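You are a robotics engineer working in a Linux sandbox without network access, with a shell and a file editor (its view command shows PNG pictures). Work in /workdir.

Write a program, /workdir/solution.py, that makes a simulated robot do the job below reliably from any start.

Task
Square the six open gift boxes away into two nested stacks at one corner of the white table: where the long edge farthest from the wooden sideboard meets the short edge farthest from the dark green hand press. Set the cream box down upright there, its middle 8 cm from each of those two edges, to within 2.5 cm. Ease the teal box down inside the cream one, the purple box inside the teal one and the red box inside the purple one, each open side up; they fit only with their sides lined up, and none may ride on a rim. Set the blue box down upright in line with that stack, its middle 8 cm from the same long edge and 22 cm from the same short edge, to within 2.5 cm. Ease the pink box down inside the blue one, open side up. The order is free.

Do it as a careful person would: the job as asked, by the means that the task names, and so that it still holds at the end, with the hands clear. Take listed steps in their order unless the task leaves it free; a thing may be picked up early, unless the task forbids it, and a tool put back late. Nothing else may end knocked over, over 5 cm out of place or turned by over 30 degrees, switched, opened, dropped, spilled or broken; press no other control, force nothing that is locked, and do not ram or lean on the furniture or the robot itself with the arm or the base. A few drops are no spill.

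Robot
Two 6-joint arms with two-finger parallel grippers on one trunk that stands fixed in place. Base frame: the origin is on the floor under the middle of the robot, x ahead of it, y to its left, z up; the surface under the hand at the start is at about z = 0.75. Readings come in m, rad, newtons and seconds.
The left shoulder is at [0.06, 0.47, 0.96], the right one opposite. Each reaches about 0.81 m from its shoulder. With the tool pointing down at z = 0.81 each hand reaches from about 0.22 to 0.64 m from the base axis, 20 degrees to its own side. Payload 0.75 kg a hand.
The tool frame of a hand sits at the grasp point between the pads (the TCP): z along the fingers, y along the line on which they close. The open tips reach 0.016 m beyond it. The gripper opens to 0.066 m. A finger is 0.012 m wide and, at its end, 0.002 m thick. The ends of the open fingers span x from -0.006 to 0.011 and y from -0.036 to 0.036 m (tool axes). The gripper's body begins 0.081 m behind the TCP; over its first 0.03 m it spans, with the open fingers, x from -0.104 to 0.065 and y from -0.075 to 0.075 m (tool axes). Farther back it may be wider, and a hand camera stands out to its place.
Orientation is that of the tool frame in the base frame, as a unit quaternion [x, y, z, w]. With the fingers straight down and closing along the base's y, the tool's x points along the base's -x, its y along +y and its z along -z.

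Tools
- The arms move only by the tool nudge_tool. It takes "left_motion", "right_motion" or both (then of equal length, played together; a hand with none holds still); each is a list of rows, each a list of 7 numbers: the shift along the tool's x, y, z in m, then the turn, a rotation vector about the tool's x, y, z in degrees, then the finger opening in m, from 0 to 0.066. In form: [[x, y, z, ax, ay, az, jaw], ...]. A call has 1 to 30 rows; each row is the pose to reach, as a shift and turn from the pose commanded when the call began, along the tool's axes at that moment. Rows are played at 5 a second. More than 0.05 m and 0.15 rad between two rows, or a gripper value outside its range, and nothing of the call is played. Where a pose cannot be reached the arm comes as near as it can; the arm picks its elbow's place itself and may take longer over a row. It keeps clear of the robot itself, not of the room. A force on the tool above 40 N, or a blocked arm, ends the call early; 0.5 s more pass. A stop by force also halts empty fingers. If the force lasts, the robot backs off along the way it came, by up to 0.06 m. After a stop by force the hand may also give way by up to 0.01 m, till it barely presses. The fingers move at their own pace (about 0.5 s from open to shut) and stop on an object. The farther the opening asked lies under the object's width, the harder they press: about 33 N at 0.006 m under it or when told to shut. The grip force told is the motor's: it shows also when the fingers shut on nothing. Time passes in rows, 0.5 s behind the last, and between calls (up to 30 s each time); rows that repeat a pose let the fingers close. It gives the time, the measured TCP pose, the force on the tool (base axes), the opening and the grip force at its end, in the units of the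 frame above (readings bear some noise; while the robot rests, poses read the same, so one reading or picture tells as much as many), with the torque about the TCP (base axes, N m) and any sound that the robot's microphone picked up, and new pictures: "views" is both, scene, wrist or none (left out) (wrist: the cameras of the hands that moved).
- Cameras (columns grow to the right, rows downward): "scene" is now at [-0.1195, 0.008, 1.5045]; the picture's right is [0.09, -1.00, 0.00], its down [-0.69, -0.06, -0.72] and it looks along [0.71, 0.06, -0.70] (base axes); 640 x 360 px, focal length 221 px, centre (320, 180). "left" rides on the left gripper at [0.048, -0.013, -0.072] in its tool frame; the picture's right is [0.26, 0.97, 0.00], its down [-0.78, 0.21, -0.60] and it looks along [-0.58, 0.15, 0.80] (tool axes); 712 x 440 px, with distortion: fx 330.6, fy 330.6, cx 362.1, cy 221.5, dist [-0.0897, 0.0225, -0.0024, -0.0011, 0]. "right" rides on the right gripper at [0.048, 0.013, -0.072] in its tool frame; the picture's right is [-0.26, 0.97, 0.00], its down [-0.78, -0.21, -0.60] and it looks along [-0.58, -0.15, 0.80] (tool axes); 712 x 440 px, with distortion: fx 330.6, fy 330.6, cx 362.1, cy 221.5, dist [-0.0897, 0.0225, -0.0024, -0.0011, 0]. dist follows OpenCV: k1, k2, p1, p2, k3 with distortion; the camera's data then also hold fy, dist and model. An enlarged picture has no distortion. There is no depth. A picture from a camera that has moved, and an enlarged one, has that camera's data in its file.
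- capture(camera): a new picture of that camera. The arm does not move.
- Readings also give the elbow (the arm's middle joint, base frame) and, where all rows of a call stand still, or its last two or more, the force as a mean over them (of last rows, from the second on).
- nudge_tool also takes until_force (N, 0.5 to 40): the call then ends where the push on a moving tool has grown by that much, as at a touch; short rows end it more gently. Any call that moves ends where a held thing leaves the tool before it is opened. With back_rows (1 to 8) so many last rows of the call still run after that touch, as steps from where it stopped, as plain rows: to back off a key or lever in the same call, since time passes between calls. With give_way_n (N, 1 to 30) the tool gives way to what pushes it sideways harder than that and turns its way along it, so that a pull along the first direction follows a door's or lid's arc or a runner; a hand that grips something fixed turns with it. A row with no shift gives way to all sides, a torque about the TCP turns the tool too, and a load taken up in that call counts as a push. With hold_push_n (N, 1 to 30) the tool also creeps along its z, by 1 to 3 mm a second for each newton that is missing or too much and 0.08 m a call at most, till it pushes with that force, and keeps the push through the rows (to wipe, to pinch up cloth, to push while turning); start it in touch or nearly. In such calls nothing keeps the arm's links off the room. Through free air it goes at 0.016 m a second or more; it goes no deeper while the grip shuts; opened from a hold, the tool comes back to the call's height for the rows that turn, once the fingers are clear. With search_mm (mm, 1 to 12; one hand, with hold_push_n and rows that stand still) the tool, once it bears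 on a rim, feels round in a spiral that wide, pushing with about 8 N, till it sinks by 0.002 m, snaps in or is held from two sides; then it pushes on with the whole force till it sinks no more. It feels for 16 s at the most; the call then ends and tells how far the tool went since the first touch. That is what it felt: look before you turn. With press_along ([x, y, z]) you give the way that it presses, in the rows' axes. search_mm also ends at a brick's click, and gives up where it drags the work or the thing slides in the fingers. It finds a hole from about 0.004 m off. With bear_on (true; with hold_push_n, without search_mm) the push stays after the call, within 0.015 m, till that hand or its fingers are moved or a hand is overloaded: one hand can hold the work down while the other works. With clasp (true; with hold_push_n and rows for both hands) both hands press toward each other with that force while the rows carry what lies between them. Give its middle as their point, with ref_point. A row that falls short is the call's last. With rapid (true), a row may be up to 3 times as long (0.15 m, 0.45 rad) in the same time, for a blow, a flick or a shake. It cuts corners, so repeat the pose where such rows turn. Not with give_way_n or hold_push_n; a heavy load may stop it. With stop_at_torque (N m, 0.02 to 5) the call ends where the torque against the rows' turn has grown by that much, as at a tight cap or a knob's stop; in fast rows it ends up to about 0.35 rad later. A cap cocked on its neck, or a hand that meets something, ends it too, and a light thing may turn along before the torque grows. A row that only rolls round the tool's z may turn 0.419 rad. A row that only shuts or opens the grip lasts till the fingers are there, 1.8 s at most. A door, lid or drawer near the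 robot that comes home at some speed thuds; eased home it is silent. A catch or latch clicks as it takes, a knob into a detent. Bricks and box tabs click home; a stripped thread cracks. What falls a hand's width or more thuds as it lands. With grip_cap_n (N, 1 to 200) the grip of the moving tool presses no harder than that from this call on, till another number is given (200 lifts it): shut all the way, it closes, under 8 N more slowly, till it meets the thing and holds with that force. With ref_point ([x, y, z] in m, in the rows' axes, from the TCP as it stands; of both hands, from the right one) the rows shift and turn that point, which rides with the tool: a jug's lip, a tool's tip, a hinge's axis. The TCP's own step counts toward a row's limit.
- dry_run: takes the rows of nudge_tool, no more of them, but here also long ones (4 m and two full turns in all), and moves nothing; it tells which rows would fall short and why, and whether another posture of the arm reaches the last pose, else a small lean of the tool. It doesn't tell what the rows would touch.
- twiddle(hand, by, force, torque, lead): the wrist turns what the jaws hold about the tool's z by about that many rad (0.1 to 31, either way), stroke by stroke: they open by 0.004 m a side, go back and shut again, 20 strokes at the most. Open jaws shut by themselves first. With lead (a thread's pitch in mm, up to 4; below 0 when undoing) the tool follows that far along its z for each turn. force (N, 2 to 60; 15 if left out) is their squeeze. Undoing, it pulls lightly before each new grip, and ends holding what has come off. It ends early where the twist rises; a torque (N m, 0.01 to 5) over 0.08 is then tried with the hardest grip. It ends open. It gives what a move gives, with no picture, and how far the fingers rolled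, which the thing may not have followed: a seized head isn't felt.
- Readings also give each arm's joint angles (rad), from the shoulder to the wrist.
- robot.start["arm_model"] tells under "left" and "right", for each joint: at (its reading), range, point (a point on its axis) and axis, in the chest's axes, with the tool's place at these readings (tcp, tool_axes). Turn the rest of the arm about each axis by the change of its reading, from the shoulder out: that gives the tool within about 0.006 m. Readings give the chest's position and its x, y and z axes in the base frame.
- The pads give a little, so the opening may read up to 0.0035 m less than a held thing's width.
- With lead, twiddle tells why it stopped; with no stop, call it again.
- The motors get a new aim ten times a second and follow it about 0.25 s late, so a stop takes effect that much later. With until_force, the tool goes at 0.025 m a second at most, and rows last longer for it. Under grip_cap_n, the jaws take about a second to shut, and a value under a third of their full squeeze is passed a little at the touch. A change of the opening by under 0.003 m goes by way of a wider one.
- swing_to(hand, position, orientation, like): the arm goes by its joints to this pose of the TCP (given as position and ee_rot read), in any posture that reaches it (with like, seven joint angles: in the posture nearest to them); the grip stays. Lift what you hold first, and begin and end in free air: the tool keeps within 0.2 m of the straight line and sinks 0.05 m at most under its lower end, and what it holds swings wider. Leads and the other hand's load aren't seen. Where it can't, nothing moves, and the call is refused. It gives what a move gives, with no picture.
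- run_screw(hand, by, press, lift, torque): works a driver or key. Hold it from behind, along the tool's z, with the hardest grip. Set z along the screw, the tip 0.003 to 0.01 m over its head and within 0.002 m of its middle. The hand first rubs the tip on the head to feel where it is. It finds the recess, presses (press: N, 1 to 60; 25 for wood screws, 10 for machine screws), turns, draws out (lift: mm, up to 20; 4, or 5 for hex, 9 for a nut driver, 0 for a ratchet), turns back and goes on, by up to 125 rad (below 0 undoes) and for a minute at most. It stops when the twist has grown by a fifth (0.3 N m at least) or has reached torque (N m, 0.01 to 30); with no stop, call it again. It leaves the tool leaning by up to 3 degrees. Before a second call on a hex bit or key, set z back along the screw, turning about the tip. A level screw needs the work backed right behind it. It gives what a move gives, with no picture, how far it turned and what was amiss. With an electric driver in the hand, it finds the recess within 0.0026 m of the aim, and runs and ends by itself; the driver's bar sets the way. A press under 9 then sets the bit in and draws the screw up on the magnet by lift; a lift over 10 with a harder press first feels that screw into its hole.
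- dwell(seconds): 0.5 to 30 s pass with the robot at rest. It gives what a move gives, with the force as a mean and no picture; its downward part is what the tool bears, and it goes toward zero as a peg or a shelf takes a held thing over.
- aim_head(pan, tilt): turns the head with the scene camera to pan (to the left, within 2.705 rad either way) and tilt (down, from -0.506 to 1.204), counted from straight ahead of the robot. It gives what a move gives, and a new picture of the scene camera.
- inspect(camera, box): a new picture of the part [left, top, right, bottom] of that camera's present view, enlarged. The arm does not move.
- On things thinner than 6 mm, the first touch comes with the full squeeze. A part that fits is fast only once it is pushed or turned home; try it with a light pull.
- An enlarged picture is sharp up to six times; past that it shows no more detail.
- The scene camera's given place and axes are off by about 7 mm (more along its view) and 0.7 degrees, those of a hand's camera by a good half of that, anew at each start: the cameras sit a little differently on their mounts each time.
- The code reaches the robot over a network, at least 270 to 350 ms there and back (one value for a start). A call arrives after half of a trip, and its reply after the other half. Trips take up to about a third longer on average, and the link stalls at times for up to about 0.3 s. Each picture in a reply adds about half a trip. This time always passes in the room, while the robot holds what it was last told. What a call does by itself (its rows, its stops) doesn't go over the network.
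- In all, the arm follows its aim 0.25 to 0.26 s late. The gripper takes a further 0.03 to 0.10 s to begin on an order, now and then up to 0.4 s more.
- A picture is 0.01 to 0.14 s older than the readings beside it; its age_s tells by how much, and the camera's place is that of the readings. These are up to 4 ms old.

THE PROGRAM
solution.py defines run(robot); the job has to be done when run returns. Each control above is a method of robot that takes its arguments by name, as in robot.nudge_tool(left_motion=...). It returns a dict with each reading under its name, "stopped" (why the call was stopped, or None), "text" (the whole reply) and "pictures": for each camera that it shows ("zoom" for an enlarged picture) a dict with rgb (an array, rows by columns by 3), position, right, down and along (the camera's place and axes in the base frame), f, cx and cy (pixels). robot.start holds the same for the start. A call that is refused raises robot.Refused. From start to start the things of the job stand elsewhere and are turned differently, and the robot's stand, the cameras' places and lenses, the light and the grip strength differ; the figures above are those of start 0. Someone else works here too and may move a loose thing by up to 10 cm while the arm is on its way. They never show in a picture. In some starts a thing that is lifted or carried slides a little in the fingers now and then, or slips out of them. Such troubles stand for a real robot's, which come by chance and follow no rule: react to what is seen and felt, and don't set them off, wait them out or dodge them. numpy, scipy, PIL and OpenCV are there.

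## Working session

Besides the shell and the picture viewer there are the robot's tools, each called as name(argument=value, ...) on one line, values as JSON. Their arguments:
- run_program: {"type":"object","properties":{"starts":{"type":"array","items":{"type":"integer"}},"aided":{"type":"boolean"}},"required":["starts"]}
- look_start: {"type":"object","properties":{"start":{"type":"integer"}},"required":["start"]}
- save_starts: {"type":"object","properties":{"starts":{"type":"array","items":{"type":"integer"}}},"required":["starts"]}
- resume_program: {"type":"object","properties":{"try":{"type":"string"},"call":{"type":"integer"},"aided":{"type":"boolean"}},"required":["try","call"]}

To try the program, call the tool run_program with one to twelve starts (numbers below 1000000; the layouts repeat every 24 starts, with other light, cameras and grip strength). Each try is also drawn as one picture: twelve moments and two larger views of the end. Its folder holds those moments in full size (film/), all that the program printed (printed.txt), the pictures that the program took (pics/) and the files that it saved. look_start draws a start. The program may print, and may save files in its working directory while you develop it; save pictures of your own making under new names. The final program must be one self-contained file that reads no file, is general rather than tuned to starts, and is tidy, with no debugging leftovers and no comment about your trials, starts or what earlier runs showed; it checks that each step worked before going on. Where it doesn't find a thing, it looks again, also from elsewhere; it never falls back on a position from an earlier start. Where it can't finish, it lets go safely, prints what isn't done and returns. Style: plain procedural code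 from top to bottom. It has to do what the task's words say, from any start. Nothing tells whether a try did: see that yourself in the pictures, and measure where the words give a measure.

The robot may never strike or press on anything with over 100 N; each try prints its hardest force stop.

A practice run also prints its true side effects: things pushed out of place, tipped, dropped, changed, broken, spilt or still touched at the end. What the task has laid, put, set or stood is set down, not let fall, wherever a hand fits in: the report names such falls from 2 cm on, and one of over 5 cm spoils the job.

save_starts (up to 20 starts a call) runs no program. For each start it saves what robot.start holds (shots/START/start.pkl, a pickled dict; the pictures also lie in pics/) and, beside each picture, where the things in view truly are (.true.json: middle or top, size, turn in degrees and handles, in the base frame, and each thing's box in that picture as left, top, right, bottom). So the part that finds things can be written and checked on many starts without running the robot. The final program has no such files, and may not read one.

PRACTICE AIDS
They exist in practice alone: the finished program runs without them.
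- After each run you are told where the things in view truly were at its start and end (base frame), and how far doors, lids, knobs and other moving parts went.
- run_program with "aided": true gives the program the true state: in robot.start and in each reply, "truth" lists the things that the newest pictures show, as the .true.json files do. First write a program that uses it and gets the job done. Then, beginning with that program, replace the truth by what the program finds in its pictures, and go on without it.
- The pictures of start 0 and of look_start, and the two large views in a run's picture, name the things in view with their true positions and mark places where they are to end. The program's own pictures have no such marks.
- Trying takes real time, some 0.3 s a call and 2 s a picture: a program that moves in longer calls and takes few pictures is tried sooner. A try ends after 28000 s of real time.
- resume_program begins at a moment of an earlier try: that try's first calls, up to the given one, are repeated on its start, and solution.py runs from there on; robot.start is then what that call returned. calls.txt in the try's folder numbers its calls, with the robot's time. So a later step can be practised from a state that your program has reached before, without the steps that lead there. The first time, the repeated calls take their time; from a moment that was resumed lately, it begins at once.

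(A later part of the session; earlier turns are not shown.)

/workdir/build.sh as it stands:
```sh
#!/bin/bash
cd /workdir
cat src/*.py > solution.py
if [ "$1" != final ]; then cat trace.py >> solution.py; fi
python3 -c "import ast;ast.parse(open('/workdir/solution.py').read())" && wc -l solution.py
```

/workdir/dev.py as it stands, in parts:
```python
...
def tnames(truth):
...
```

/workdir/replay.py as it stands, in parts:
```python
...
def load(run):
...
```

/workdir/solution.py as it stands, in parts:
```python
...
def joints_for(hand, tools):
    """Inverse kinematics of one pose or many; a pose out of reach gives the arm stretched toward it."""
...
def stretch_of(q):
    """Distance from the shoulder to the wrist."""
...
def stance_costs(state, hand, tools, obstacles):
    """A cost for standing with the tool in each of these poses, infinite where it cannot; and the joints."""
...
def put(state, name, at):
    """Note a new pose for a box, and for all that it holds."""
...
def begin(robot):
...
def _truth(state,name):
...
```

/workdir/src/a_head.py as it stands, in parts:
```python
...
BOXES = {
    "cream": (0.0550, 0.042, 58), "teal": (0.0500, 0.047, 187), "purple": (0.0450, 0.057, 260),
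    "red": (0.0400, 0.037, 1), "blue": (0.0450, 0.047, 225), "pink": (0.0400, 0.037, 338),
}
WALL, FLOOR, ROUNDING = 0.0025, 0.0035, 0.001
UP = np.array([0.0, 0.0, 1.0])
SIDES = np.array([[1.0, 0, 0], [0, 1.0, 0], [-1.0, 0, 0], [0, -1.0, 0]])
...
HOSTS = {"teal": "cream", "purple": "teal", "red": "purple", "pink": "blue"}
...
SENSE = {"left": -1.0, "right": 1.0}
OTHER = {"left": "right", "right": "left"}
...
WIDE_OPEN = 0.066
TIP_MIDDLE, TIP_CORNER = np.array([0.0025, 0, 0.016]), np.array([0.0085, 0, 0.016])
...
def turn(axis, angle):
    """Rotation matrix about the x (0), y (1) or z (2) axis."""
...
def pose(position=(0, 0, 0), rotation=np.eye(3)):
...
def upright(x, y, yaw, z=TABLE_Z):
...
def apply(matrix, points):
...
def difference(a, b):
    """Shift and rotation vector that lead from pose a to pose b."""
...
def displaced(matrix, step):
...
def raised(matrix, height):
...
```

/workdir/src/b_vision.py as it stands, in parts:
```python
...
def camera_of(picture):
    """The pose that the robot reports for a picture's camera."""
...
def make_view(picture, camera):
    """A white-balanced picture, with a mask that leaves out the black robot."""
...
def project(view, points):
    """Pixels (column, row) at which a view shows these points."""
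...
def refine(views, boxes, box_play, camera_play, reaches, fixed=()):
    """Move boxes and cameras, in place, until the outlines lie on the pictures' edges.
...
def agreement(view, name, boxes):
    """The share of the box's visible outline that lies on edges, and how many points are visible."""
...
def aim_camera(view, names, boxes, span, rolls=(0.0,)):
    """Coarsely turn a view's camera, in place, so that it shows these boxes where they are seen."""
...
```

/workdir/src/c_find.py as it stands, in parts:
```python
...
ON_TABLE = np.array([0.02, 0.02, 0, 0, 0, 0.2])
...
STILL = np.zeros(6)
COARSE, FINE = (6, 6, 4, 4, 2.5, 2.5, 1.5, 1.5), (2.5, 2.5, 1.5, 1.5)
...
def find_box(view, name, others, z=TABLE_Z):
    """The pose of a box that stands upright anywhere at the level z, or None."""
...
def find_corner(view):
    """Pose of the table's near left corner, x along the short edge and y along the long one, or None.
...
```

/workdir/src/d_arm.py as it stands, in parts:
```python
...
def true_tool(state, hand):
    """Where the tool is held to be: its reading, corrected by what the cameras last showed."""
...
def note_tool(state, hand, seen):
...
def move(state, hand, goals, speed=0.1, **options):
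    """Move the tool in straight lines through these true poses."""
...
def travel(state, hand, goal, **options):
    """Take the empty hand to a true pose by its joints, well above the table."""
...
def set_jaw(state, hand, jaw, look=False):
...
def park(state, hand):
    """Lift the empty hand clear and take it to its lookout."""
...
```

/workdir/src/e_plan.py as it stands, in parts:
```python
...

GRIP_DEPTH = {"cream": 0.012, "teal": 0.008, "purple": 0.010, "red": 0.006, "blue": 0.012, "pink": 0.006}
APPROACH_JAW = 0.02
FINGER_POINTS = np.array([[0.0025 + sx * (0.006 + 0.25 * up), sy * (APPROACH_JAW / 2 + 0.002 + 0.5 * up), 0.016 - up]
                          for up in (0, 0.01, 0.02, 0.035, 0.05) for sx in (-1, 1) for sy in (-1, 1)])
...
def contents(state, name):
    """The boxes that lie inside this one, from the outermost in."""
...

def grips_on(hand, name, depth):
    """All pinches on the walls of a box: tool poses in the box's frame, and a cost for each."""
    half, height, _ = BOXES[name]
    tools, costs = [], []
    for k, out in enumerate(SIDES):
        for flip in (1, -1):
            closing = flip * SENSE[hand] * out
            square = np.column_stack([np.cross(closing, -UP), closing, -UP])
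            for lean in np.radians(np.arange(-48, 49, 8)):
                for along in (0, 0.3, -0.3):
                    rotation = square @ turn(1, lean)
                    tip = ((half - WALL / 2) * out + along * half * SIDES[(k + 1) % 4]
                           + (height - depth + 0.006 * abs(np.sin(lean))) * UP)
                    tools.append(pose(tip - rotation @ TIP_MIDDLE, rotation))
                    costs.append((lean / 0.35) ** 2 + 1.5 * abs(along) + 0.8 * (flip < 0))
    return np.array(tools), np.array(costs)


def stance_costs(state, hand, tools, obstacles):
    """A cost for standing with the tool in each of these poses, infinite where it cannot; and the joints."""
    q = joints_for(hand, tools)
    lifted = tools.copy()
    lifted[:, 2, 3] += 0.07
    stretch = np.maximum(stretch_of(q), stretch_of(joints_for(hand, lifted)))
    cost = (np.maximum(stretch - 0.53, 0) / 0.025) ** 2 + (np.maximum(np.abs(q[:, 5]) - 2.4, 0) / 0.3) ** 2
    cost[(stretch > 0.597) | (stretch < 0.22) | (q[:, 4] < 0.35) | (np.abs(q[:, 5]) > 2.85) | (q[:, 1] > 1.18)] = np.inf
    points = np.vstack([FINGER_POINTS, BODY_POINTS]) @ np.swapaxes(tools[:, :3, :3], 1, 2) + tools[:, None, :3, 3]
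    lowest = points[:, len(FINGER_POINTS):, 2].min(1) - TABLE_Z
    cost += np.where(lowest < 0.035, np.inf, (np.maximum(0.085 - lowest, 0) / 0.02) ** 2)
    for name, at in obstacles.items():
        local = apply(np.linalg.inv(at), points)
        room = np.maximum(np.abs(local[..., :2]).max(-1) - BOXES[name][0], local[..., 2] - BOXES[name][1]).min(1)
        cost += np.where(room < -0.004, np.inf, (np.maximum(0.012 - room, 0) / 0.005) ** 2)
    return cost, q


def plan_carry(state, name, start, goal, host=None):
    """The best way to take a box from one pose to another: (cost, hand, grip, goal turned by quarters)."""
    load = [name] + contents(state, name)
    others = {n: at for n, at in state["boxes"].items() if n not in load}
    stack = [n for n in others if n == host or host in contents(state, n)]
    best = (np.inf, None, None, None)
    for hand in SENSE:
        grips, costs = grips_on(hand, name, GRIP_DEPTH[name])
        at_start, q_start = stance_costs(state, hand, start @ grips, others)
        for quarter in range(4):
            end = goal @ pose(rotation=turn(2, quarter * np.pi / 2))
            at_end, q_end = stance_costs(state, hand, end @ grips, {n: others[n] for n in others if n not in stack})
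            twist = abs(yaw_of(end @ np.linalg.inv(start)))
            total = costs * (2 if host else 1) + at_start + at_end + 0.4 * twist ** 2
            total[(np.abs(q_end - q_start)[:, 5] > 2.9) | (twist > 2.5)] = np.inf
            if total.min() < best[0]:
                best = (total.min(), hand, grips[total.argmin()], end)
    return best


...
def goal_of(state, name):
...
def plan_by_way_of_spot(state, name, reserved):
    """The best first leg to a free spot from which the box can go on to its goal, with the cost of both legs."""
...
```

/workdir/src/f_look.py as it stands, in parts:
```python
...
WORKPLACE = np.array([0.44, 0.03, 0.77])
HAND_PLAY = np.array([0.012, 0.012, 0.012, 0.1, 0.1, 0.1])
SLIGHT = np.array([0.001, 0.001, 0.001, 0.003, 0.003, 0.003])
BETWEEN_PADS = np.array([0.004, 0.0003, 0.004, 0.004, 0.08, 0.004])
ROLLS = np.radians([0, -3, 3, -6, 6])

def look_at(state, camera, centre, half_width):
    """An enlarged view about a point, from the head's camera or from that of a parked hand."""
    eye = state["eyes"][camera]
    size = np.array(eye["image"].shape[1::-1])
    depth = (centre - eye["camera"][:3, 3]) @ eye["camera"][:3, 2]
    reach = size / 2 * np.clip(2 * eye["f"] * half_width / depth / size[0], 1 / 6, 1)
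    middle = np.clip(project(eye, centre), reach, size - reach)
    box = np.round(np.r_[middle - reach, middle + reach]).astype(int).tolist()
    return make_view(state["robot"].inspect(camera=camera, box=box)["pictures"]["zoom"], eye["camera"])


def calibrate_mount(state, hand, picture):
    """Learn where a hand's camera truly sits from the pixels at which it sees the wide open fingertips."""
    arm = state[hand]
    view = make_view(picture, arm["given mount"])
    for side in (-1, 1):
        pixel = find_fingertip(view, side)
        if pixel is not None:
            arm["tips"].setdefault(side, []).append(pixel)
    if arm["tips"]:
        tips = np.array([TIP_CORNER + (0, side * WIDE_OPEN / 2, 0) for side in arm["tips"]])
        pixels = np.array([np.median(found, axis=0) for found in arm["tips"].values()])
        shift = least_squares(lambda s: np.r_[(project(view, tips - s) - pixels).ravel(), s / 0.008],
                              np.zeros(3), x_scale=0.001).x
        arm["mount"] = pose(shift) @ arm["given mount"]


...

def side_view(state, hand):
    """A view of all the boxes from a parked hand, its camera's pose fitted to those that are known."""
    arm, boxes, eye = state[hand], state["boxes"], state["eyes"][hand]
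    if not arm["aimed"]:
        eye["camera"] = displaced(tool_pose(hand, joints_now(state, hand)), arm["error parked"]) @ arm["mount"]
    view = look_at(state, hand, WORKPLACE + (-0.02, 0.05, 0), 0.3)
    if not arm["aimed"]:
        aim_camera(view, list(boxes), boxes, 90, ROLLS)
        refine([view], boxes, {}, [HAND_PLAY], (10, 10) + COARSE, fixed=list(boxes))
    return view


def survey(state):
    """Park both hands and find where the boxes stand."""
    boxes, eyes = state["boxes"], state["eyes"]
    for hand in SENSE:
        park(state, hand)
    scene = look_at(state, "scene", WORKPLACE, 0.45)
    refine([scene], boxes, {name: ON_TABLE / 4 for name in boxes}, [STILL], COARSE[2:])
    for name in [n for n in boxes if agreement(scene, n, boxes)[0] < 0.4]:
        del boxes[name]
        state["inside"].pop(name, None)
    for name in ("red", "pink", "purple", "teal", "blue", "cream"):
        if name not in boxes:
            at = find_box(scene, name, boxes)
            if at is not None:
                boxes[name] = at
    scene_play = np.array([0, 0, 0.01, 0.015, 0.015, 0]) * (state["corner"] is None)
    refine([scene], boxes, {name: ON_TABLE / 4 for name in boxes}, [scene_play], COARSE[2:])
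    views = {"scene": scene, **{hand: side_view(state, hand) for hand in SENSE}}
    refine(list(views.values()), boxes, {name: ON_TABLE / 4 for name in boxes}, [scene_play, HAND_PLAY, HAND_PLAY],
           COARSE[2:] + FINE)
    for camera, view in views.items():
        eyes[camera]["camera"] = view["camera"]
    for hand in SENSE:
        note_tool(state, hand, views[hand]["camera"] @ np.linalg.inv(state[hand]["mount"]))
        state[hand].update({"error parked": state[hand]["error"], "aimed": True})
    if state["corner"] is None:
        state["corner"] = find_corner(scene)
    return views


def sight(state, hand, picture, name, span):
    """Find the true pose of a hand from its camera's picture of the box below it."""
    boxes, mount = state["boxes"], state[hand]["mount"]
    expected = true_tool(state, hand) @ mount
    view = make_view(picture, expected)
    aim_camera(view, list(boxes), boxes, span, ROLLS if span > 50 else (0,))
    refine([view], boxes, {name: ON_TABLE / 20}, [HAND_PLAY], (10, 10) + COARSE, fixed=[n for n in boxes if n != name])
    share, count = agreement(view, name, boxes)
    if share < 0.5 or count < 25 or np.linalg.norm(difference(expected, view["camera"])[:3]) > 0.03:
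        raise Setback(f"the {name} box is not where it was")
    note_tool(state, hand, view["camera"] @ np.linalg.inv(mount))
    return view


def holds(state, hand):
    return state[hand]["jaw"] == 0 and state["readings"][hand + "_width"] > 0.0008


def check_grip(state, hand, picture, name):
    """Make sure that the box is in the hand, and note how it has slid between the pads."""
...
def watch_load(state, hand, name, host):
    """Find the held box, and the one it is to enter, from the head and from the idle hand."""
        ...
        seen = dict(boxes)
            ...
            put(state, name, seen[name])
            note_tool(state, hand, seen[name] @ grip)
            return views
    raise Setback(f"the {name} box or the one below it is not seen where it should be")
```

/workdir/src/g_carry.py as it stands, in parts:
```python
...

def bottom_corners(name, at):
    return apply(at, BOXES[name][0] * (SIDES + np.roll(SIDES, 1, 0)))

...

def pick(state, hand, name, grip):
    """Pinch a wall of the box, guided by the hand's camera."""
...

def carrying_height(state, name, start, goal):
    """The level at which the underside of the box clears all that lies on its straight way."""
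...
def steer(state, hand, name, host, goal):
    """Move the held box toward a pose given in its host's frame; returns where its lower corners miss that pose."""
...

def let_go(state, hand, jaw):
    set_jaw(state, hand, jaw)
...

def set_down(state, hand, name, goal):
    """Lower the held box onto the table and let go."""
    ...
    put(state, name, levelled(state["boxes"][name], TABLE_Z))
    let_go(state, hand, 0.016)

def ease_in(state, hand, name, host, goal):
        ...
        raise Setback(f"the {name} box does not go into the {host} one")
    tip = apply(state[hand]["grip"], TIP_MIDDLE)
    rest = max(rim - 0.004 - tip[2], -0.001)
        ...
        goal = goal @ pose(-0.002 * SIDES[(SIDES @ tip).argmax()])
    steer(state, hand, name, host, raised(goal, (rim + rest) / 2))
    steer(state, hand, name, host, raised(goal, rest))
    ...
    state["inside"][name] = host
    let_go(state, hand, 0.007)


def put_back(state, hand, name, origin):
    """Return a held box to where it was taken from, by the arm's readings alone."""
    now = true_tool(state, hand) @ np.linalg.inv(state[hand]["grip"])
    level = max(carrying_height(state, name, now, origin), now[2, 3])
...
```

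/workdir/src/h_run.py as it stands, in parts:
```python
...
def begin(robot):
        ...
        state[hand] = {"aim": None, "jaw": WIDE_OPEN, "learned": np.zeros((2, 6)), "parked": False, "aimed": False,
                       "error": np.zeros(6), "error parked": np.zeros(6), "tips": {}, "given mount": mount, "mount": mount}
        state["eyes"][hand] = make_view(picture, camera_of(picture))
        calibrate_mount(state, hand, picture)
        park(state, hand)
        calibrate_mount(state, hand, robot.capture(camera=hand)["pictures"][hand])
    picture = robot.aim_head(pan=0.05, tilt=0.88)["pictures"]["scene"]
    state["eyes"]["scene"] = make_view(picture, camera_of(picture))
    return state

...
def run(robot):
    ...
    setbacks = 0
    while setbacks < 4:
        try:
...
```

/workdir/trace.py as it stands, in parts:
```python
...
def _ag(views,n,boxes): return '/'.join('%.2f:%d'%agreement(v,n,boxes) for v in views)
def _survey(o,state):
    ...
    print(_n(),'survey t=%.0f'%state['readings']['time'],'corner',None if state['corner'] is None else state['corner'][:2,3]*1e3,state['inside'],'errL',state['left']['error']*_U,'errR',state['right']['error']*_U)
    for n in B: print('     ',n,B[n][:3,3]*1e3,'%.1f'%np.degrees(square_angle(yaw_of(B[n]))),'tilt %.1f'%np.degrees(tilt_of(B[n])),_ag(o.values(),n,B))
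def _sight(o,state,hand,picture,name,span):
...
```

View /workdir/v/a.png

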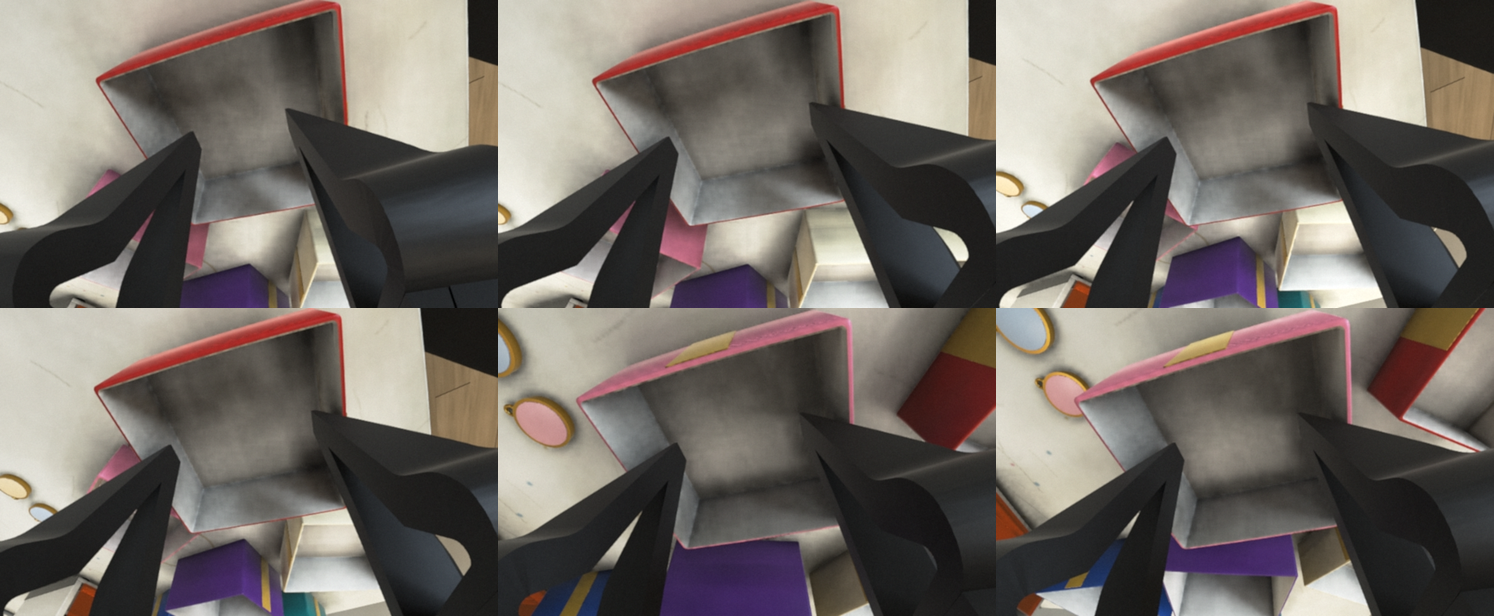

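```bash
cd /workdir && python3 - <<'EOF'
s=open('src/e_plan.py').read()
s=s.replace('''GRIP_DEPTH = {"cream": 0.012, "teal": 0.008, "purple": 0.010, "red": 0.006, "blue": 0.012, "pink": 0.006}
APPROACH_JAW = 0.02
FINGER_POINTS = np.array([[0.0025 + sx * (0.006 + 0.25 * up), sy * (APPROACH_JAW / 2 + 0.002 + 0.5 * up), 0.016 - up]''',
'''PINCH_DEPTH, SPREAD_DEPTH = 0.014, 0.022
FINGER_POINTS = np.array([[0.0025 + sx * (0.006 + 0.25 * up), sy * (0.012 + 0.5 * up), 0.016 - up]''')
a=s.index('def grips_on');b=s.index('def stance_costs')
s=s[:a]+'''def standing_out(name, host):
    """How far the rim of a box stands above that of the box it is nested in."""
    return FLOOR + BOXES[name][1] - BOXES[host][1]


def held_from_inside(name, host):
    """A box that sinks below its host's rim leaves no room for a finger outside it."""
    return host is not None and standing_out(name, host) < 0


def wall_of(state, name):
    """The thickness of a box's wall together with those of the boxes in it."""
    return BOXES[name][0] - BOXES[([name] + contents(state, name))[-1]][0] + WALL


def grips_on(state, hand, name, host):
    """All ways to hold a box on its way into this host: tool poses in the box's frame, and a cost for each."""
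    half, height, _ = BOXES[name]
    spread = held_from_inside(name, host)
    depth = SPREAD_DEPTH if spread else min(PINCH_DEPTH, standing_out(name, host) + 0.003 if host else 1)
    tools, costs = [], []
    for k, out in enumerate(SIDES):
        for flip in (1,) if spread else (1, -1):
            closing = flip * SENSE[hand] * out
            square = np.column_stack([np.cross(closing, -UP), closing, -UP])
            for lean in np.radians(np.arange(-16, 17, 4) if spread else np.arange(-48, 49, 8)):
                rotation = square @ turn(1, lean)
                for along in (0,) if spread else (0, 0.3, -0.3):
                    # The fingers cross the rim at this point.
                    entry = (not spread) * (half - wall_of(state, name) / 2) * out + along * half * SIDES[(k + 1) % 4]
                    sunk = (depth - 0.004 * abs(np.sin(lean))) / np.cos(lean)
                    tools.append(pose(entry + height * UP + rotation @ ((0, 0, sunk) - TIP_MIDDLE), rotation))
                    costs.append((lean / (0.2 if spread else 0.35)) ** 2 + 3 * abs(along) + 0.8 * (flip < 0))
    return np.array(tools), np.array(costs)


'''+s[b:]
s=s.replace("grips_on(hand, name, GRIP_DEPTH[name])","grips_on(state, hand, name, host)")
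open('src/e_plan.py','w').write(s)

s=open('src/f_look.py').read()
a=s.index('def look_at');b=s.index('def calibrate_mount')
s=s[:a]+'''def look_at(state, camera, centre, half_width):
    """An enlarged view about a point, from the head's camera or from that of a parked hand."""
    eye = state["eyes"][camera]
    size = np.array(eye["image"].shape[1::-1])
    depth = (centre - eye["camera"][:3, 3]) @ eye["camera"][:3, 2]
    reach = size / 2 * np.clip(2 * eye["f"] * half_width / depth / size[0], 1 / 6, 1)
    middle = np.clip(project(eye, centre), reach, size - reach)
    box = np.round(np.r_[middle - reach, middle + reach]).astype(int).tolist()
    picture = state["robot"].inspect(camera=camera, box=box)["pictures"]["zoom"]
    eye["reported"] = camera_of(picture)
    return make_view(picture, displaced(eye["reported"], eye["offset"]))


def note_eye(state, camera, view):
    """Keep a camera's fitted pose as a correction to the one that the robot reports."""
    eye = state["eyes"][camera]
    eye.update(camera=view["camera"], offset=difference(eye["reported"], view["camera"]))


'''+s[b:]
a=s.index('def side_view');b=s.index('def sight')
s=s[:a]+'''def side_view(state, hand):
    """A view of all the boxes from a parked hand, its camera's pose fitted to those that are known."""
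    boxes = state["boxes"]
    view = look_at(state, hand, WORKPLACE + (-0.02, 0.05, 0), 0.3)
    if not state[hand]["aimed"]:
        aim_camera(view, list(boxes), boxes, 90, ROLLS)
        refine([view], boxes, {}, [HAND_PLAY], (10, 10) + COARSE, fixed=list(boxes))
    return view


def forget(state, name):
    for n in [name] + contents(state, name):
        del state["boxes"][n]
        state["inside"].pop(n, None)


def survey(state):
    """Park both hands and find where the boxes stand."""
    boxes = state["boxes"]
    for hand in SENSE:
        park(state, hand)
    scene = look_at(state, "scene", WORKPLACE, 0.45)
    refine([scene], boxes, {name: ON_TABLE / 4 for name in boxes}, [STILL], COARSE[2:])
    for name in [n for n in boxes if n not in state["inside"] and agreement(scene, n, boxes)[0] < 0.4]:
        forget(state, name)
    for name in ("red", "pink", "purple", "teal", "blue", "cream"):
        if name not in boxes:
            at = find_box(scene, name, boxes)
            if at is not None:
                boxes[name] = at
    scene_play = np.array([0, 0, 0.01, 0.015, 0.015, 0]) * (state["corner"] is None)
    refine([scene], boxes, {name: ON_TABLE / 4 for name in boxes}, [scene_play], COARSE[2:])
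    views = [scene] + [side_view(state, hand) for hand in SENSE]
    views += [look_at(state, "scene", boxes[name][:3, 3] + 0.04 * UP, 0.15)
              for name in state["inside"] if not contents(state, name)]
    refine(views, boxes, {name: ON_TABLE / 4 for name in boxes},
           [scene_play, HAND_PLAY, HAND_PLAY] + [STILL] * (len(views) - 3), COARSE[2:] + FINE)
    for camera, view in zip(("scene", *SENSE), views):
        note_eye(state, camera, view)
    for hand in SENSE:
        note_tool(state, hand, state["eyes"][hand]["camera"] @ np.linalg.inv(state[hand]["mount"]))
        state[hand]["aimed"] = True
    if state["corner"] is None:
        state["corner"] = find_corner(scene)
    return views


'''+s[b:]
s=s.replace('''    return state[hand]["jaw"] == 0 and state["readings"][hand + "_width"] > 0.0008
''','''    """Whether a box keeps the fingers from the opening that they were given."""
    return state[hand]["grip"] is not None and abs(state["readings"][hand + "_width"] - state[hand]["jaw"]) > 0.0008
''')
s=s.replace('''            note_tool(state, hand, seen[name] @ grip)
''','''            note_tool(state, hand, seen[name] @ grip)
            note_eye(state, OTHER[hand], views[1])
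''')
s=s.replace("BETWEEN_PADS = np.array([0.004, 0.0003, 0.004, 0.004, 0.08, 0.004])","BETWEEN_PADS = np.array([0.004, 0.001, 0.004, 0.015, 0.08, 0.004])")
open('src/f_look.py','w').write(s)

s=open('src/g_carry.py').read()
a=s.index('def pick');b=s.index('def carrying_height')
s=s[:a]+'''def take(state, hand, name, grip, spread):
    """Pinch a wall of the box, or spread the fingers inside it, guided by the hand's camera."""
    boxes = state["boxes"]
    jaw = 0.036 if spread else 0.015 + 2 * wall_of(state, name)
    top = max((np.linalg.inv(boxes[name]) @ boxes[n])[2, 3] + BOXES[n][1] for n in [name] + contents(state, name))
    sunk = (apply(grip, TIP_MIDDLE)[2] - top) / grip[2, 2]
    picture = travel(state, hand, boxes[name] @ grip @ pose((0, 0, -sunk - 0.08)), jaw=WIDE_OPEN, look=True)
    calibrate_mount(state, hand, picture)
    sight(state, hand, picture, name, 90)
    for back, tolerance in ((sunk + 0.035, 0.02), (sunk + 0.011, 0.004), (0, 0.003)):
        stance = grip @ pose((0, 0, -back))
        for _ in range(3):
            picture = move(state, hand, [boxes[name] @ stance], speed=0.06, jaw=jaw, look=True)
            sight(state, hand, picture, name, 45)
            miss = difference(stance, np.linalg.inv(boxes[name]) @ true_tool(state, hand))
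            if max(np.linalg.norm(miss[:2]), 2 * abs(miss[2]), 0.08 * np.linalg.norm(miss[3:])) < tolerance:
                break
    # The fingers centre the box along their line of closing; across that line it stays as it was seen.
    state[hand]["grip"] = pose(miss[:3] - (miss[:3] @ grip[:3, 1]) * grip[:3, 1]) @ grip
    check_grip(state, hand, set_jaw(state, hand, WIDE_OPEN if spread else 0.0, look=True), name)


'''+s[b:]
a=s.index('def let_go');b=s.index('def set_down')
s=s[:a]+'''def let_go(state, hand, play):
    """Give the fingers this much play and draw them out of the box."""
    arm, width = state[hand], state["readings"][hand + "_width"]
    arm["grip"] = None
    set_jaw(state, hand, width + play if arm["jaw"] == 0 else width - 0.016)
    move(state, hand, [raised(true_tool(state, hand), 0.04)], speed=0.05)


'''+s[b:]
a=s.index('    tip = apply(state[hand]["grip"], TIP_MIDDLE)');b=s.index('    steer(state, hand, name, host, raised(goal, (rim + rest) / 2))')
s=s[:a]+'''    # Spread fingers widen upward, and meet the host's rim when the box has sunk some way below it.
    rest = max(-standing_out(name, host) - SINKING, 0) - 0.001
'''+s[b:]
s=s.replace("let_go(state, hand, 0.007)","let_go(state, hand, 0.005)").replace("let_go(state, hand, 0.016)","let_go(state, hand, 0.014)")
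s=s.replace("pick(state, hand, name, grip)","take(state, hand, name, grip, held_from_inside(name, host))")
s=s.replace("def bottom_corners","SINKING = 0.008\n\n\ndef bottom_corners")
s=s.replace('''            put_back(state, hand, name, origin)
        raise''','''            put_back(state, hand, name, origin)
        state[hand]["grip"] = None
        raise''')
open('src/g_carry.py','w').write(s)

s=open('src/h_run.py').read()
s=s.replace('''"error": np.zeros(6), "error parked": np.zeros(6), "tips"''','''"error": np.zeros(6), "grip": None, "tips"''')
s=s.replace('''        state["eyes"][hand] = make_view(picture, camera_of(picture))
''','')
s=s.replace('''        calibrate_mount(state, hand, robot.capture(camera=hand)["pictures"][hand])
    picture = robot.aim_head(pan=0.05, tilt=0.88)["pictures"]["scene"]
    state["eyes"]["scene"] = make_view(picture, camera_of(picture))
''','''    pictures = robot.aim_head(pan=0.05, tilt=0.88)["pictures"]
    for hand in SENSE:
        pictures[hand] = robot.capture(camera=hand)["pictures"][hand]
        calibrate_mount(state, hand, pictures[hand])
    for camera, picture in pictures.items():
        state["eyes"][camera] = {**make_view(picture, camera_of(picture)), "offset": np.zeros(6)}
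''')
s=s.replace('pictures = robot.aim_head(pan=0.05, tilt=0.88)["pictures"]','pictures = dict(robot.aim_head(pan=0.05, tilt=0.88)["pictures"])')
s=s.replace("while setbacks < 4","while setbacks < 6")
open('src/h_run.py','w').write(s)
s=open('trace.py').read()
s=s.replace("_ag(o.values(),n,B)","_ag(o,n,B)")
open('trace.py','w').write(s)
EOF
cat > t8.py <<'EOF'
from dev import *
import json
def layout(s):
    T={}
    for c in ('scene','left','right'):
      for ss in (s,s+24):
        if ss<40:
          for t in json.load(open(f'shots/{ss}/pics/000_{c}.true.json'))['things']: T[(t['name'],tuple(t.get('centre',t.get('top'))))]=t
    st=[t for t in T.values() if t['name'].startswith('table')]
    top=st[0]['top'] if st else {7:[0.46,-0.65],17:[0.36,-0.65]}[s]
    return tnames(list(T.values())),upright(top[0]-0.13,top[1]+0.98,0)
def desc(pl):
    g=pl[2];return '%s%.1f/%d'%(pl[1][0],pl[0],round(np.degrees(np.arccos(-g[2,2])))) if pl[1] else 'none'
if __name__=='__main__':
  for s in range(24):
    B,c=layout(s);S={'boxes':B,'corner':c,'inside':{}};o=[];t0=time.time()
    for n in ['cream','teal','purple','red','blue','pink']:
        d=plan_carry(S,n,B[n],goal_of(S,n),HOSTS.get(n));x=n[:2]+':'+desc(d)
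        if d[0]>4:
            r=plan_by_way_of_spot(S,n,[]);x+='|'+desc(r)
            if r[1]:x+='+'+desc(plan_carry(S,n,r[3],goal_of(S,n),HOSTS.get(n)))
        B[n]=goal_of(S,n)
        if n in HOSTS:S['inside'][n]=HOSTS[n]
        o.append(x)
    print(s,' '.join(o[1:]),'%.0fs'%(time.time()-t0))
EOF
./build.sh; python3 t8.py
```

```text
1192 solution.py
0 te:l0.5/8 pu:l8.4/32|l5.6/32+l0.3/8 re:none|r2.9/16+l2.0/8 bl:l8.0/32|l8.2/32+l0.2/8 pi:r7.0/16|r5.1/16+r4.4/12 3s
1 te:l0.1/0 pu:l6.9/32|l4.2/32+l0.0/0 re:none|r0.8/8+l0.5/4 bl:l3.6/24 pi:r2.9/12 1s
2 te:l0.3/0 pu:l3.2/24 re:none|r2.4/16+l1.5/8 bl:l3.6/24 pi:none|none 1s
3 te:l0.0/0 pu:l4.6/24|l3.0/32+l0.0/0 re:none|r0.6/0+l0.5/4 bl:l7.7/32|l8.7/32+r0.1/0 pi:r3.1/8 2s
4 te:l0.2/0 pu:l0.5/0 re:none|r0.3/8+l0.0/0 bl:l6.9/32|l6.9/32+l0.0/0 pi:r7.6/16|r6.7/8+r6.3/12 2s
5 te:l0.2/0 pu:l2.3/16 re:none|r0.3/8+l0.0/0 bl:l8.7/32|l8.7/32+l0.0/0 pi:r6.6/16|r6.4/0+r6.3/12 2s
6 te:l0.0/0 pu:l0.7/8 re:none|r0.3/8+l0.0/0 bl:l4.5/32|l4.5/32+l0.0/0 pi:r10.1/16|r8.5/24+r6.3/12 2s
7 te:l0.0/0 pu:l3.0/16 re:none|r2.3/16+l1.5/8 bl:l3.7/32 pi:none|none 2s
8 te:l0.2/0 pu:l2.5/16 re:none|r0.2/0+l0.0/0 bl:l9.3/32|l9.2/32+l0.0/0 pi:r0.5/4 2s
9 te:l0.0/0 pu:l2.3/16 re:l6.8/16|r0.6/8+l0.3/4 bl:l2.0/24 pi:none|none 1s
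10 te:l0.0/0 pu:l0.6/0 re:none|r0.5/8+l0.3/4 bl:l0.7/8 pi:none|none 1s
11 te:l0.0/0 pu:l0.1/0 re:l4.2/12|r0.6/8+l0.3/4 bl:l5.1/32|l5.0/32+l0.0/0 pi:none|l5.2/24+l0.0/0 2s
12 te:l0.0/0 pu:l0.6/0 re:none|r0.2/0+l0.0/0 bl:l1.6/24 pi:r3.8/12 1s
13 te:l0.0/0 pu:l7.5/32|r4.1/32+l0.0/0 re:none|r0.6/0+l0.5/4 bl:l4.4/32|l4.4/32+l0.0/0 pi:r2.1/8 2s
14 te:l0.0/0 pu:l0.3/8 re:none|r0.1/0+l0.0/0 bl:l1.2/8 pi:r4.0/12 1s
15 te:l0.0/0 pu:l1.3/16 re:l7.3/16|r0.6/8+l0.0/0 bl:l3.7/24 pi:r7.2/16|r7.0/16+r6.3/12 1s
16 te:l0.0/0 pu:l0.0/0 re:none|r0.1/0+l0.0/0 bl:l1.5/24 pi:r3.7/12 1s
17 te:l0.0/0 pu:l0.2/0 re:l1.7/8 bl:l0.0/0 pi:l9.6/16|r1.0/16+l0.3/4 1s
18 te:l0.0/0 pu:l1.4/8 re:none|r0.1/0+l0.0/0 bl:l1.1/16 pi:r0.5/4 1s
19 te:l0.0/0 pu:l0.1/0 re:none|r0.0/0+l0.0/0 bl:l2.3/24 pi:r5.1/12|r4.0/8+r3.6/12 1s
20 te:l0.0/0 pu:l1.9/16 re:none|r0.0/0+l0.0/0 bl:l4.5/32|l4.5/32+l0.0/0 pi:r0.6/4 1s
21 te:l0.0/0 pu:l0.1/0 re:none|r0.0/0+l0.0/0 bl:l4.2/24|l4.2/24+l0.0/0 pi:r3.6/12 1s
22 te:l0.0/0 pu:l1.0/8 re:l4.3/12|r0.5/8+l0.3/4 bl:l11.5/40|l11.5/40+l0.0/0 pi:none|l6.0/24+l0.0/0 2s
23 te:l0.0/0 pu:l0.0/0 re:none|r0.0/0+l0.0/0 bl:l1.7/24 pi:l9.6/16|r1.0/16+l0.3/4 1s
```

```bash
cd /workdir && cat > exp_spread.py <<'EOF'
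def _run(robot):
    state=begin(robot);survey(state)
    name='pink';hand='right';B=state['boxes']
    for lean in (12,-20,28,-36):
        best=None
        for k in range(4):
            R=turn(2,k*np.pi/2)@np.diag([-1.,1,-1])@turn(1,np.radians(lean))
            sunk=(0.022-0.004*abs(np.sin(np.radians(lean))))/np.cos(np.radians(lean))
            g=pose(BOXES[name][1]*UP+R@((0,0,sunk)-TIP_MIDDLE),R)
            c=stance_costs(state,hand,(B[name]@g)[None],{})[0][0]+stretch_of(joints_for(hand,B[name]@g))
            if best is None or c<best[0]: best=(c,g)
        g=best[1];_S['grip']=g;print('LEAN',lean,best[0])
        try:
            at=B[name];take(state,hand,name,g,True);print(_truth(state,name))
            for d in ((0,0,0.03),(-0.03,0,0.04),(0,0,0.03)):
                p=move(state,hand,[pose(d)@at@state[hand]['grip']],look=True,speed=0.12);check_grip(state,hand,p,name);print(_truth(state,name))
            robot.dwell(seconds=20);p=robot.capture(camera=hand)['pictures'][hand];check_grip(state,hand,p,name);print('dwell',_truth(state,name))
            move(state,hand,[at@state[hand]['grip']],look=True,speed=0.03);print('down',_truth(state,name))
            put(state,name,at);let_go(state,hand,0.01)
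        except Setback as e: print(e)
        survey(state)
EOF
./build.sh; cat exp_spread.py >> solution.py
```

```text
1192 solution.py
```

run_program(starts=[3], aided=true)

```text
start 3: the program ran to its end; ended at 285 s after 88 calls; force stops 0; side effects: none; picture: runs/011_start3/film.png
truly, at the start (base frame, m): large gift box middle [0.371, -0.006, 0.771], turned -120.0 degrees; table front strip top [0.41, -0.75, 0.75], turned -90.0 degrees; wide gift box middle [0.5, 0.15, 0.773], turned -90.0 degrees; spare box top [0.371, -0.006, 0.754], turned -120.0 degrees; tall gift box middle [0.51, 0.01, 0.778], turned -90.0 degrees; stock box top [0.5, 0.15, 0.754], turned -90.0 degrees; small gift box middle [0.388, -0.17, 0.768], turned 76.0 degrees; stock box top [0.51, 0.01, 0.754], turned -90.0 degrees; medium gift box middle [0.627, 0.072, 0.773], turned -159.0 degrees; small gift box middle [0.511, -0.128, 0.768], turned -161.0 degrees; stock box top [0.627, 0.072, 0.754], turned -159.0 degrees; resin pendant middle [0.613, -0.126, 0.752], turned -110.0 degrees; resin pendant middle [0.613, -0.196, 0.752], turned -60.0 degrees; resin pendant middle [0.623, -0.161, 0.752], turned -85.0 degrees; metal bangle middle [0.625, -0.29, 0.753], turned -90.0 degrees
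truly, at the end (base frame, m): large gift box middle [0.371, -0.006, 0.771], turned -120.0 degrees; table front strip top [0.41, -0.75, 0.75], turned -90.0 degrees; wide gift box middle [0.5, 0.15, 0.773], turned -90.0 degrees; spare box top [0.371, -0.006, 0.754], turned -120.0 degrees; tall gift box middle [0.51, 0.01, 0.778], turned -90.0 degrees; stock box top [0.5, 0.15, 0.754], turned -90.0 degrees; small gift box middle [0.388, -0.17, 0.768], turned 76.0 degrees; medium gift box middle [0.627, 0.072, 0.773], turned -159.0 degrees; small gift box middle [0.516, -0.126, 0.768], turned -159.0 degrees; stock box top [0.627, 0.072, 0.754], turned -159.0 degrees; stray pony bead middle [0.585, -0.35, 0.752], turned -90.0 degrees; metal bangle middle [0.625, -0.29, 0.753], turned -90.0 degrees; resin pendant middle [0.613, -0.196, 0.752], turned -60.0 degrees; resin pendant middle [0.623, -0.161, 0.752], turned -85.0 degrees; ring dish middle [0.635, -0.425, 0.762], turned -90.0 degrees; resin pendant middle [0.613, -0.126, 0.752], turned -110.0 degrees
truly, parts that move: uv lamp start key slides from 0 (shut) to 2 (open) mm: -0 at the start, -0 to -0 on the way, -0 at the end; uv lamp tray slides from 0 (shut) to 95 (open) mm: 0 at the start, 0 to 0 on the way, 0 at the end
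                                                                                                                                                                                                                                                                                                                                                                                                                                                                                                                                                                                                                                                                                                                                                                                                                                                                                                                                                                                                                                                                                                                                                                                                                                                                                                                                                                                                                                                                                                                                                                                                                                                                                                                                                                                                                                                                                                                                                                                                                                                                                                                                                                                                                                                                                                                                                                                                                                                                                                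                                                                           
calls 89 pics 62 cpu 18
```

```bash
cd /workdir && grep -v '^LOG\|^      \|survey' runs/011_start3/printed.txt | sed "s/{'name.*'centre'//; s/'size[^]]*\]//" | cut -c1-160
```

```text
LEAN 12 1.3948395618018485
#10   sight pink 1.00:109 err [-13.3   3.4   3.    7.    2.5  -5. ] miss [  8.9 -27.2  96.2   0.1   0.5  -0.1]
#11   sight pink 0.97:102 err [-12.5   2.4   3.8   6.6   2.9  -5.8] miss [  4.4 -11.6  55.4  -0.3   0.3  -0.7]
#12   sight pink 0.98:91 err [-11.9   3.9   5.5   6.7   2.6  -6.2] miss [ 1.7 -5.8 32.4 -0.3 -0.  -0.4]
#13   sight pink 0.78:80 err [-11.7   3.7   6.    7.1   2.5  -6.5] miss [-0.4 -1.2  1.   0.4  0.  -0.4]
#14   grip pink 0.76:85 w 52.2 change [-0.1  0.3  0.1  0.4 -0.  -0.1] depth 20.0 wall -36.1
: [0.511, -0.127, 0.769], , 'yaw': -161.0, 'tilt': 0, 'foot_top_z': [0.75, 0.787]}
#15   grip pink 0.78:85 w 52.3 change [ 0.   0.   0.2  0.1 -0.1 -0. ] depth 19.8 wall -36.1
: [0.51, -0.13, 0.797], , 'yaw': -160.0, 'tilt': 0, 'foot_top_z': [0.779, 0.816]}
#16   grip pink 0.76:85 w 52.5 change [ 0.1  0.   0.1  0.1  0.  -0. ] depth 19.6 wall -36.1
: [0.481, -0.128, 0.808], , 'yaw': -161.0, 'tilt': 0, 'foot_top_z': [0.789, 0.827]}
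#17   grip pink 0.75:85 w 52.5 change [0.  0.  0.1 0.1 0.1 0. ] depth 19.6 wall -36.0
: [0.51, -0.129, 0.798], , 'yaw': -160.0, 'tilt': 0, 'foot_top_z': [0.78, 0.817]}
#19   grip pink 0.79:90 w 52.5 change [-0.1  0.4  1.  -1.8  0.3 -0. ] depth 18.7 wall -36.1
dwell : [0.513, -0.129, 0.795], , 'yaw': -160.0, 'tilt': 2, 'foot_top_z': [0.775, 0.815]}
down : [0.515, -0.127, 0.77], , 'yaw': -161.0, 'tilt': 2, 'foot_top_z': [0.75, 0.791]}
LEAN -20 0.8194505961440082
#30   sight pink 0.97:126 err [-13.4   0.6  -0.3   6.5   3.3  -6.6] miss [-34.6 -21.4  88.3  -0.2   1.3  -1.4]
#31   sight pink 0.96:104 err [-12.1  -1.5  -0.1   6.7   3.6  -6.8] miss [-17.9  -7.7  54.1   0.1   0.3  -0. ]
#32   sight pink 0.88:95 err [-11.6  -2.5   0.    6.6   3.6  -6.9] miss [-11.5  -5.   30.2  -0.1   0.4   0.2]
#33   sight pink 0.69:71 err [-12.   -3.7   0.2   6.2   3.   -7.2] miss [-1.  -0.3 -0.4 -0.4 -0.6 -0.5]
#34   grip pink 0.68:80 w 48.8 change [ 0.2 -0.2  0.3 -0.2 -0.5 -0.1] depth 20.7 wall -33.1
: [0.517, -0.127, 0.769], , 'yaw': -161.0, 'tilt': 0, 'foot_top_z': [0.75, 0.787]}
#35   grip pink 0.64:80 w 49.0 change [ 0.1 -0.   0.  -0.2 -0.  -0.1] depth 20.7 wall -33.0
: [0.514, -0.127, 0.798], , 'yaw': -160.0, 'tilt': 1, 'foot_top_z': [0.779, 0.817]}
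#36   grip pink 0.63:79 w 49.0 change [ 0.  -0.   0.  -0.1 -0.  -0.1] depth 20.6 wall -33.0
: [0.484, -0.127, 0.808], , 'yaw': -160.0, 'tilt': 1, 'foot_top_z': [0.789, 0.827]}
#37   grip pink 0.65:79 w 49.0 change [ 0.   0.  -0.  -0.2  0.  -0.1] depth 20.7 wall -33.0
: [0.515, -0.126, 0.798], , 'yaw': -160.0, 'tilt': 1, 'foot_top_z': [0.779, 0.817]}
#39   grip pink 0.63:82 w 49.0 change [-0.  -0.   0.8 -0.2 -0.3 -0. ] depth 19.8 wall -32.9
dwell : [0.516, -0.127, 0.796], , 'yaw': -160.0, 'tilt': 1, 'foot_top_z': [0.777, 0.815]}
down : [0.515, -0.127, 0.769], , 'yaw': -161.0, 'tilt': 0, 'foot_top_z': [0.75, 0.787]}
LEAN 28 3.125149199517529
#49   sight pink 1.00:117 err [-12.7  -4.7  -1.5   6.5   3.1  -6.9] miss [-45.4 -32.1  81.   -0.6   1.1  -1.7]
#50   sight pink 1.00:98 err [-12.6  -5.   -1.6   6.4   2.9  -7.1] miss [-25.5  -9.4  51.4  -0.3  -0.3  -0.3]
#51   sight pink 1.00:89 err [-11.9  -5.6  -0.7   6.4   2.6  -7.3] miss [-13.9  -6.1  30.5   0.2  -0.3  -0.3]
#52   sight pink 0.90:77 err [-11.6  -6.3   0.1   6.2   2.8  -7.4] miss [ 0.4  0.4  1.6 -0.3  0.   0.3]
#53   sight pink 0.91:77 err [-10.9  -7.2  -0.3   6.4   2.9  -7.3] miss [ 1.2 -0.6  0.6  0.1 -0.   0.1]
#54   grip pink 0.78:80 w 46.4 change [ 0.  -0.2 -0.2  0.1 -0.3  0.1] depth 19.6 wall -28.3
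: [0.516, -0.127, 0.768], , 'yaw': -160.0, 'tilt': 0, 'foot_top_z': [0.75, 0.787]}
#55   grip pink 0.71:83 w 54.2 change [-0.4 -0.1  5.3 -0.2 -0.1 -0.2] depth 14.2 wall -28.7
: [0.514, -0.128, 0.791], , 'yaw': -159.0, 'tilt': 1, 'foot_top_z': [0.772, 0.81]}
#56   grip pink 0.74:84 w 54.2 change [ 0.1  0.1  0.3 -0.1  0.  -0.2] depth 13.9 wall -28.7
: [0.483, -0.128, 0.806], , 'yaw': -159.0, 'tilt': 1, 'foot_top_z': [0.788, 0.825]}
#57   grip pink 0.76:83 w 54.2 change [ 0.   0.   0.   0.1  0.1 -0.1] depth 13.9 wall -28.6
: [0.513, -0.127, 0.797], , 'yaw': -159.0, 'tilt': 1, 'foot_top_z': [0.778, 0.816]}
#59   grip pink 0.80:85 w 54.2 change [-0.   0.1  0.3  0.   0.2 -0.1] depth 13.6 wall -28.7
dwell : [0.515, -0.128, 0.796], , 'yaw': -159.0, 'tilt': 1, 'foot_top_z': [0.776, 0.815]}
down : [0.515, -0.128, 0.769], , 'yaw': -160.0, 'tilt': 1, 'foot_top_z': [0.75, 0.789]}
LEAN -36 3.8759534774620277
#70   sight pink 0.82:129 err [-5.7  2.1 12.1  6.2  1.9 -5.8] miss [ 28.8 -66.3  90.4  -1.   -0.4  -0.7]
#71   sight pink 0.78:116 err [-3.8  1.6 13.7  5.8  2.  -6.4] miss [ 14.2 -32.9  49.   -0.5  -0.1  -0.7]
#72   sight pink 0.63:95 err [-3.   0.9 13.7  5.9  2.  -6.9] miss [  7.8 -20.2  28.1   0.1   0.2  -0.5]
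#73   sight pink 0.60:65 err [-2.8  1.1 13.7  5.8  2.3 -7.1] miss [-0.1  1.   0.4  0.   0.4 -0.4]
#74   grip pink 0.60:68 w 43.5 change [-0.4 -0.1 -0.5 -1.2  0.6  0.3] depth 19.9 wall -25.2
: [0.517, -0.127, 0.768], , 'yaw': -160.0, 'tilt': 0, 'foot_top_z': [0.75, 0.787]}
#75   grip pink 0.09:80 w 54.2 change [0. 0. 0. 0. 0. 0.] depth 19.9 wall -25.2
: [0.515, -0.13, 0.788], , 'yaw': -158.0, 'tilt': 2, 'foot_top_z': [0.768, 0.808]}
#76   grip pink 0.04:78 w 54.2 change [0. 0. 0. 0. 0. 0.] depth 19.9 wall -25.2
: [0.486, -0.127, 0.799], , 'yaw': -159.0, 'tilt': 2, 'foot_top_z': [0.779, 0.82]}
#77   grip pink 0.07:81 w 54.4 change [0. 0. 0. 0. 0. 0.] depth 19.9 wall -25.2
: [0.513, -0.129, 0.787], , 'yaw': -158.0, 'tilt': 2, 'foot_top_z': [0.767, 0.807]}
#79   grip pink 0.05:80 w 54.4 change [0. 0. 0. 0. 0. 0.] depth 19.9 wall -25.2
dwell : [0.515, -0.13, 0.785], , 'yaw': -158.0, 'tilt': 2, 'foot_top_z': [0.764, 0.805]}
down : [0.517, -0.125, 0.769], , 'yaw': -159.0, 'tilt': 0, 'foot_top_z': [0.75, 0.787]}
calls 89 pics 62 cpu 18
```

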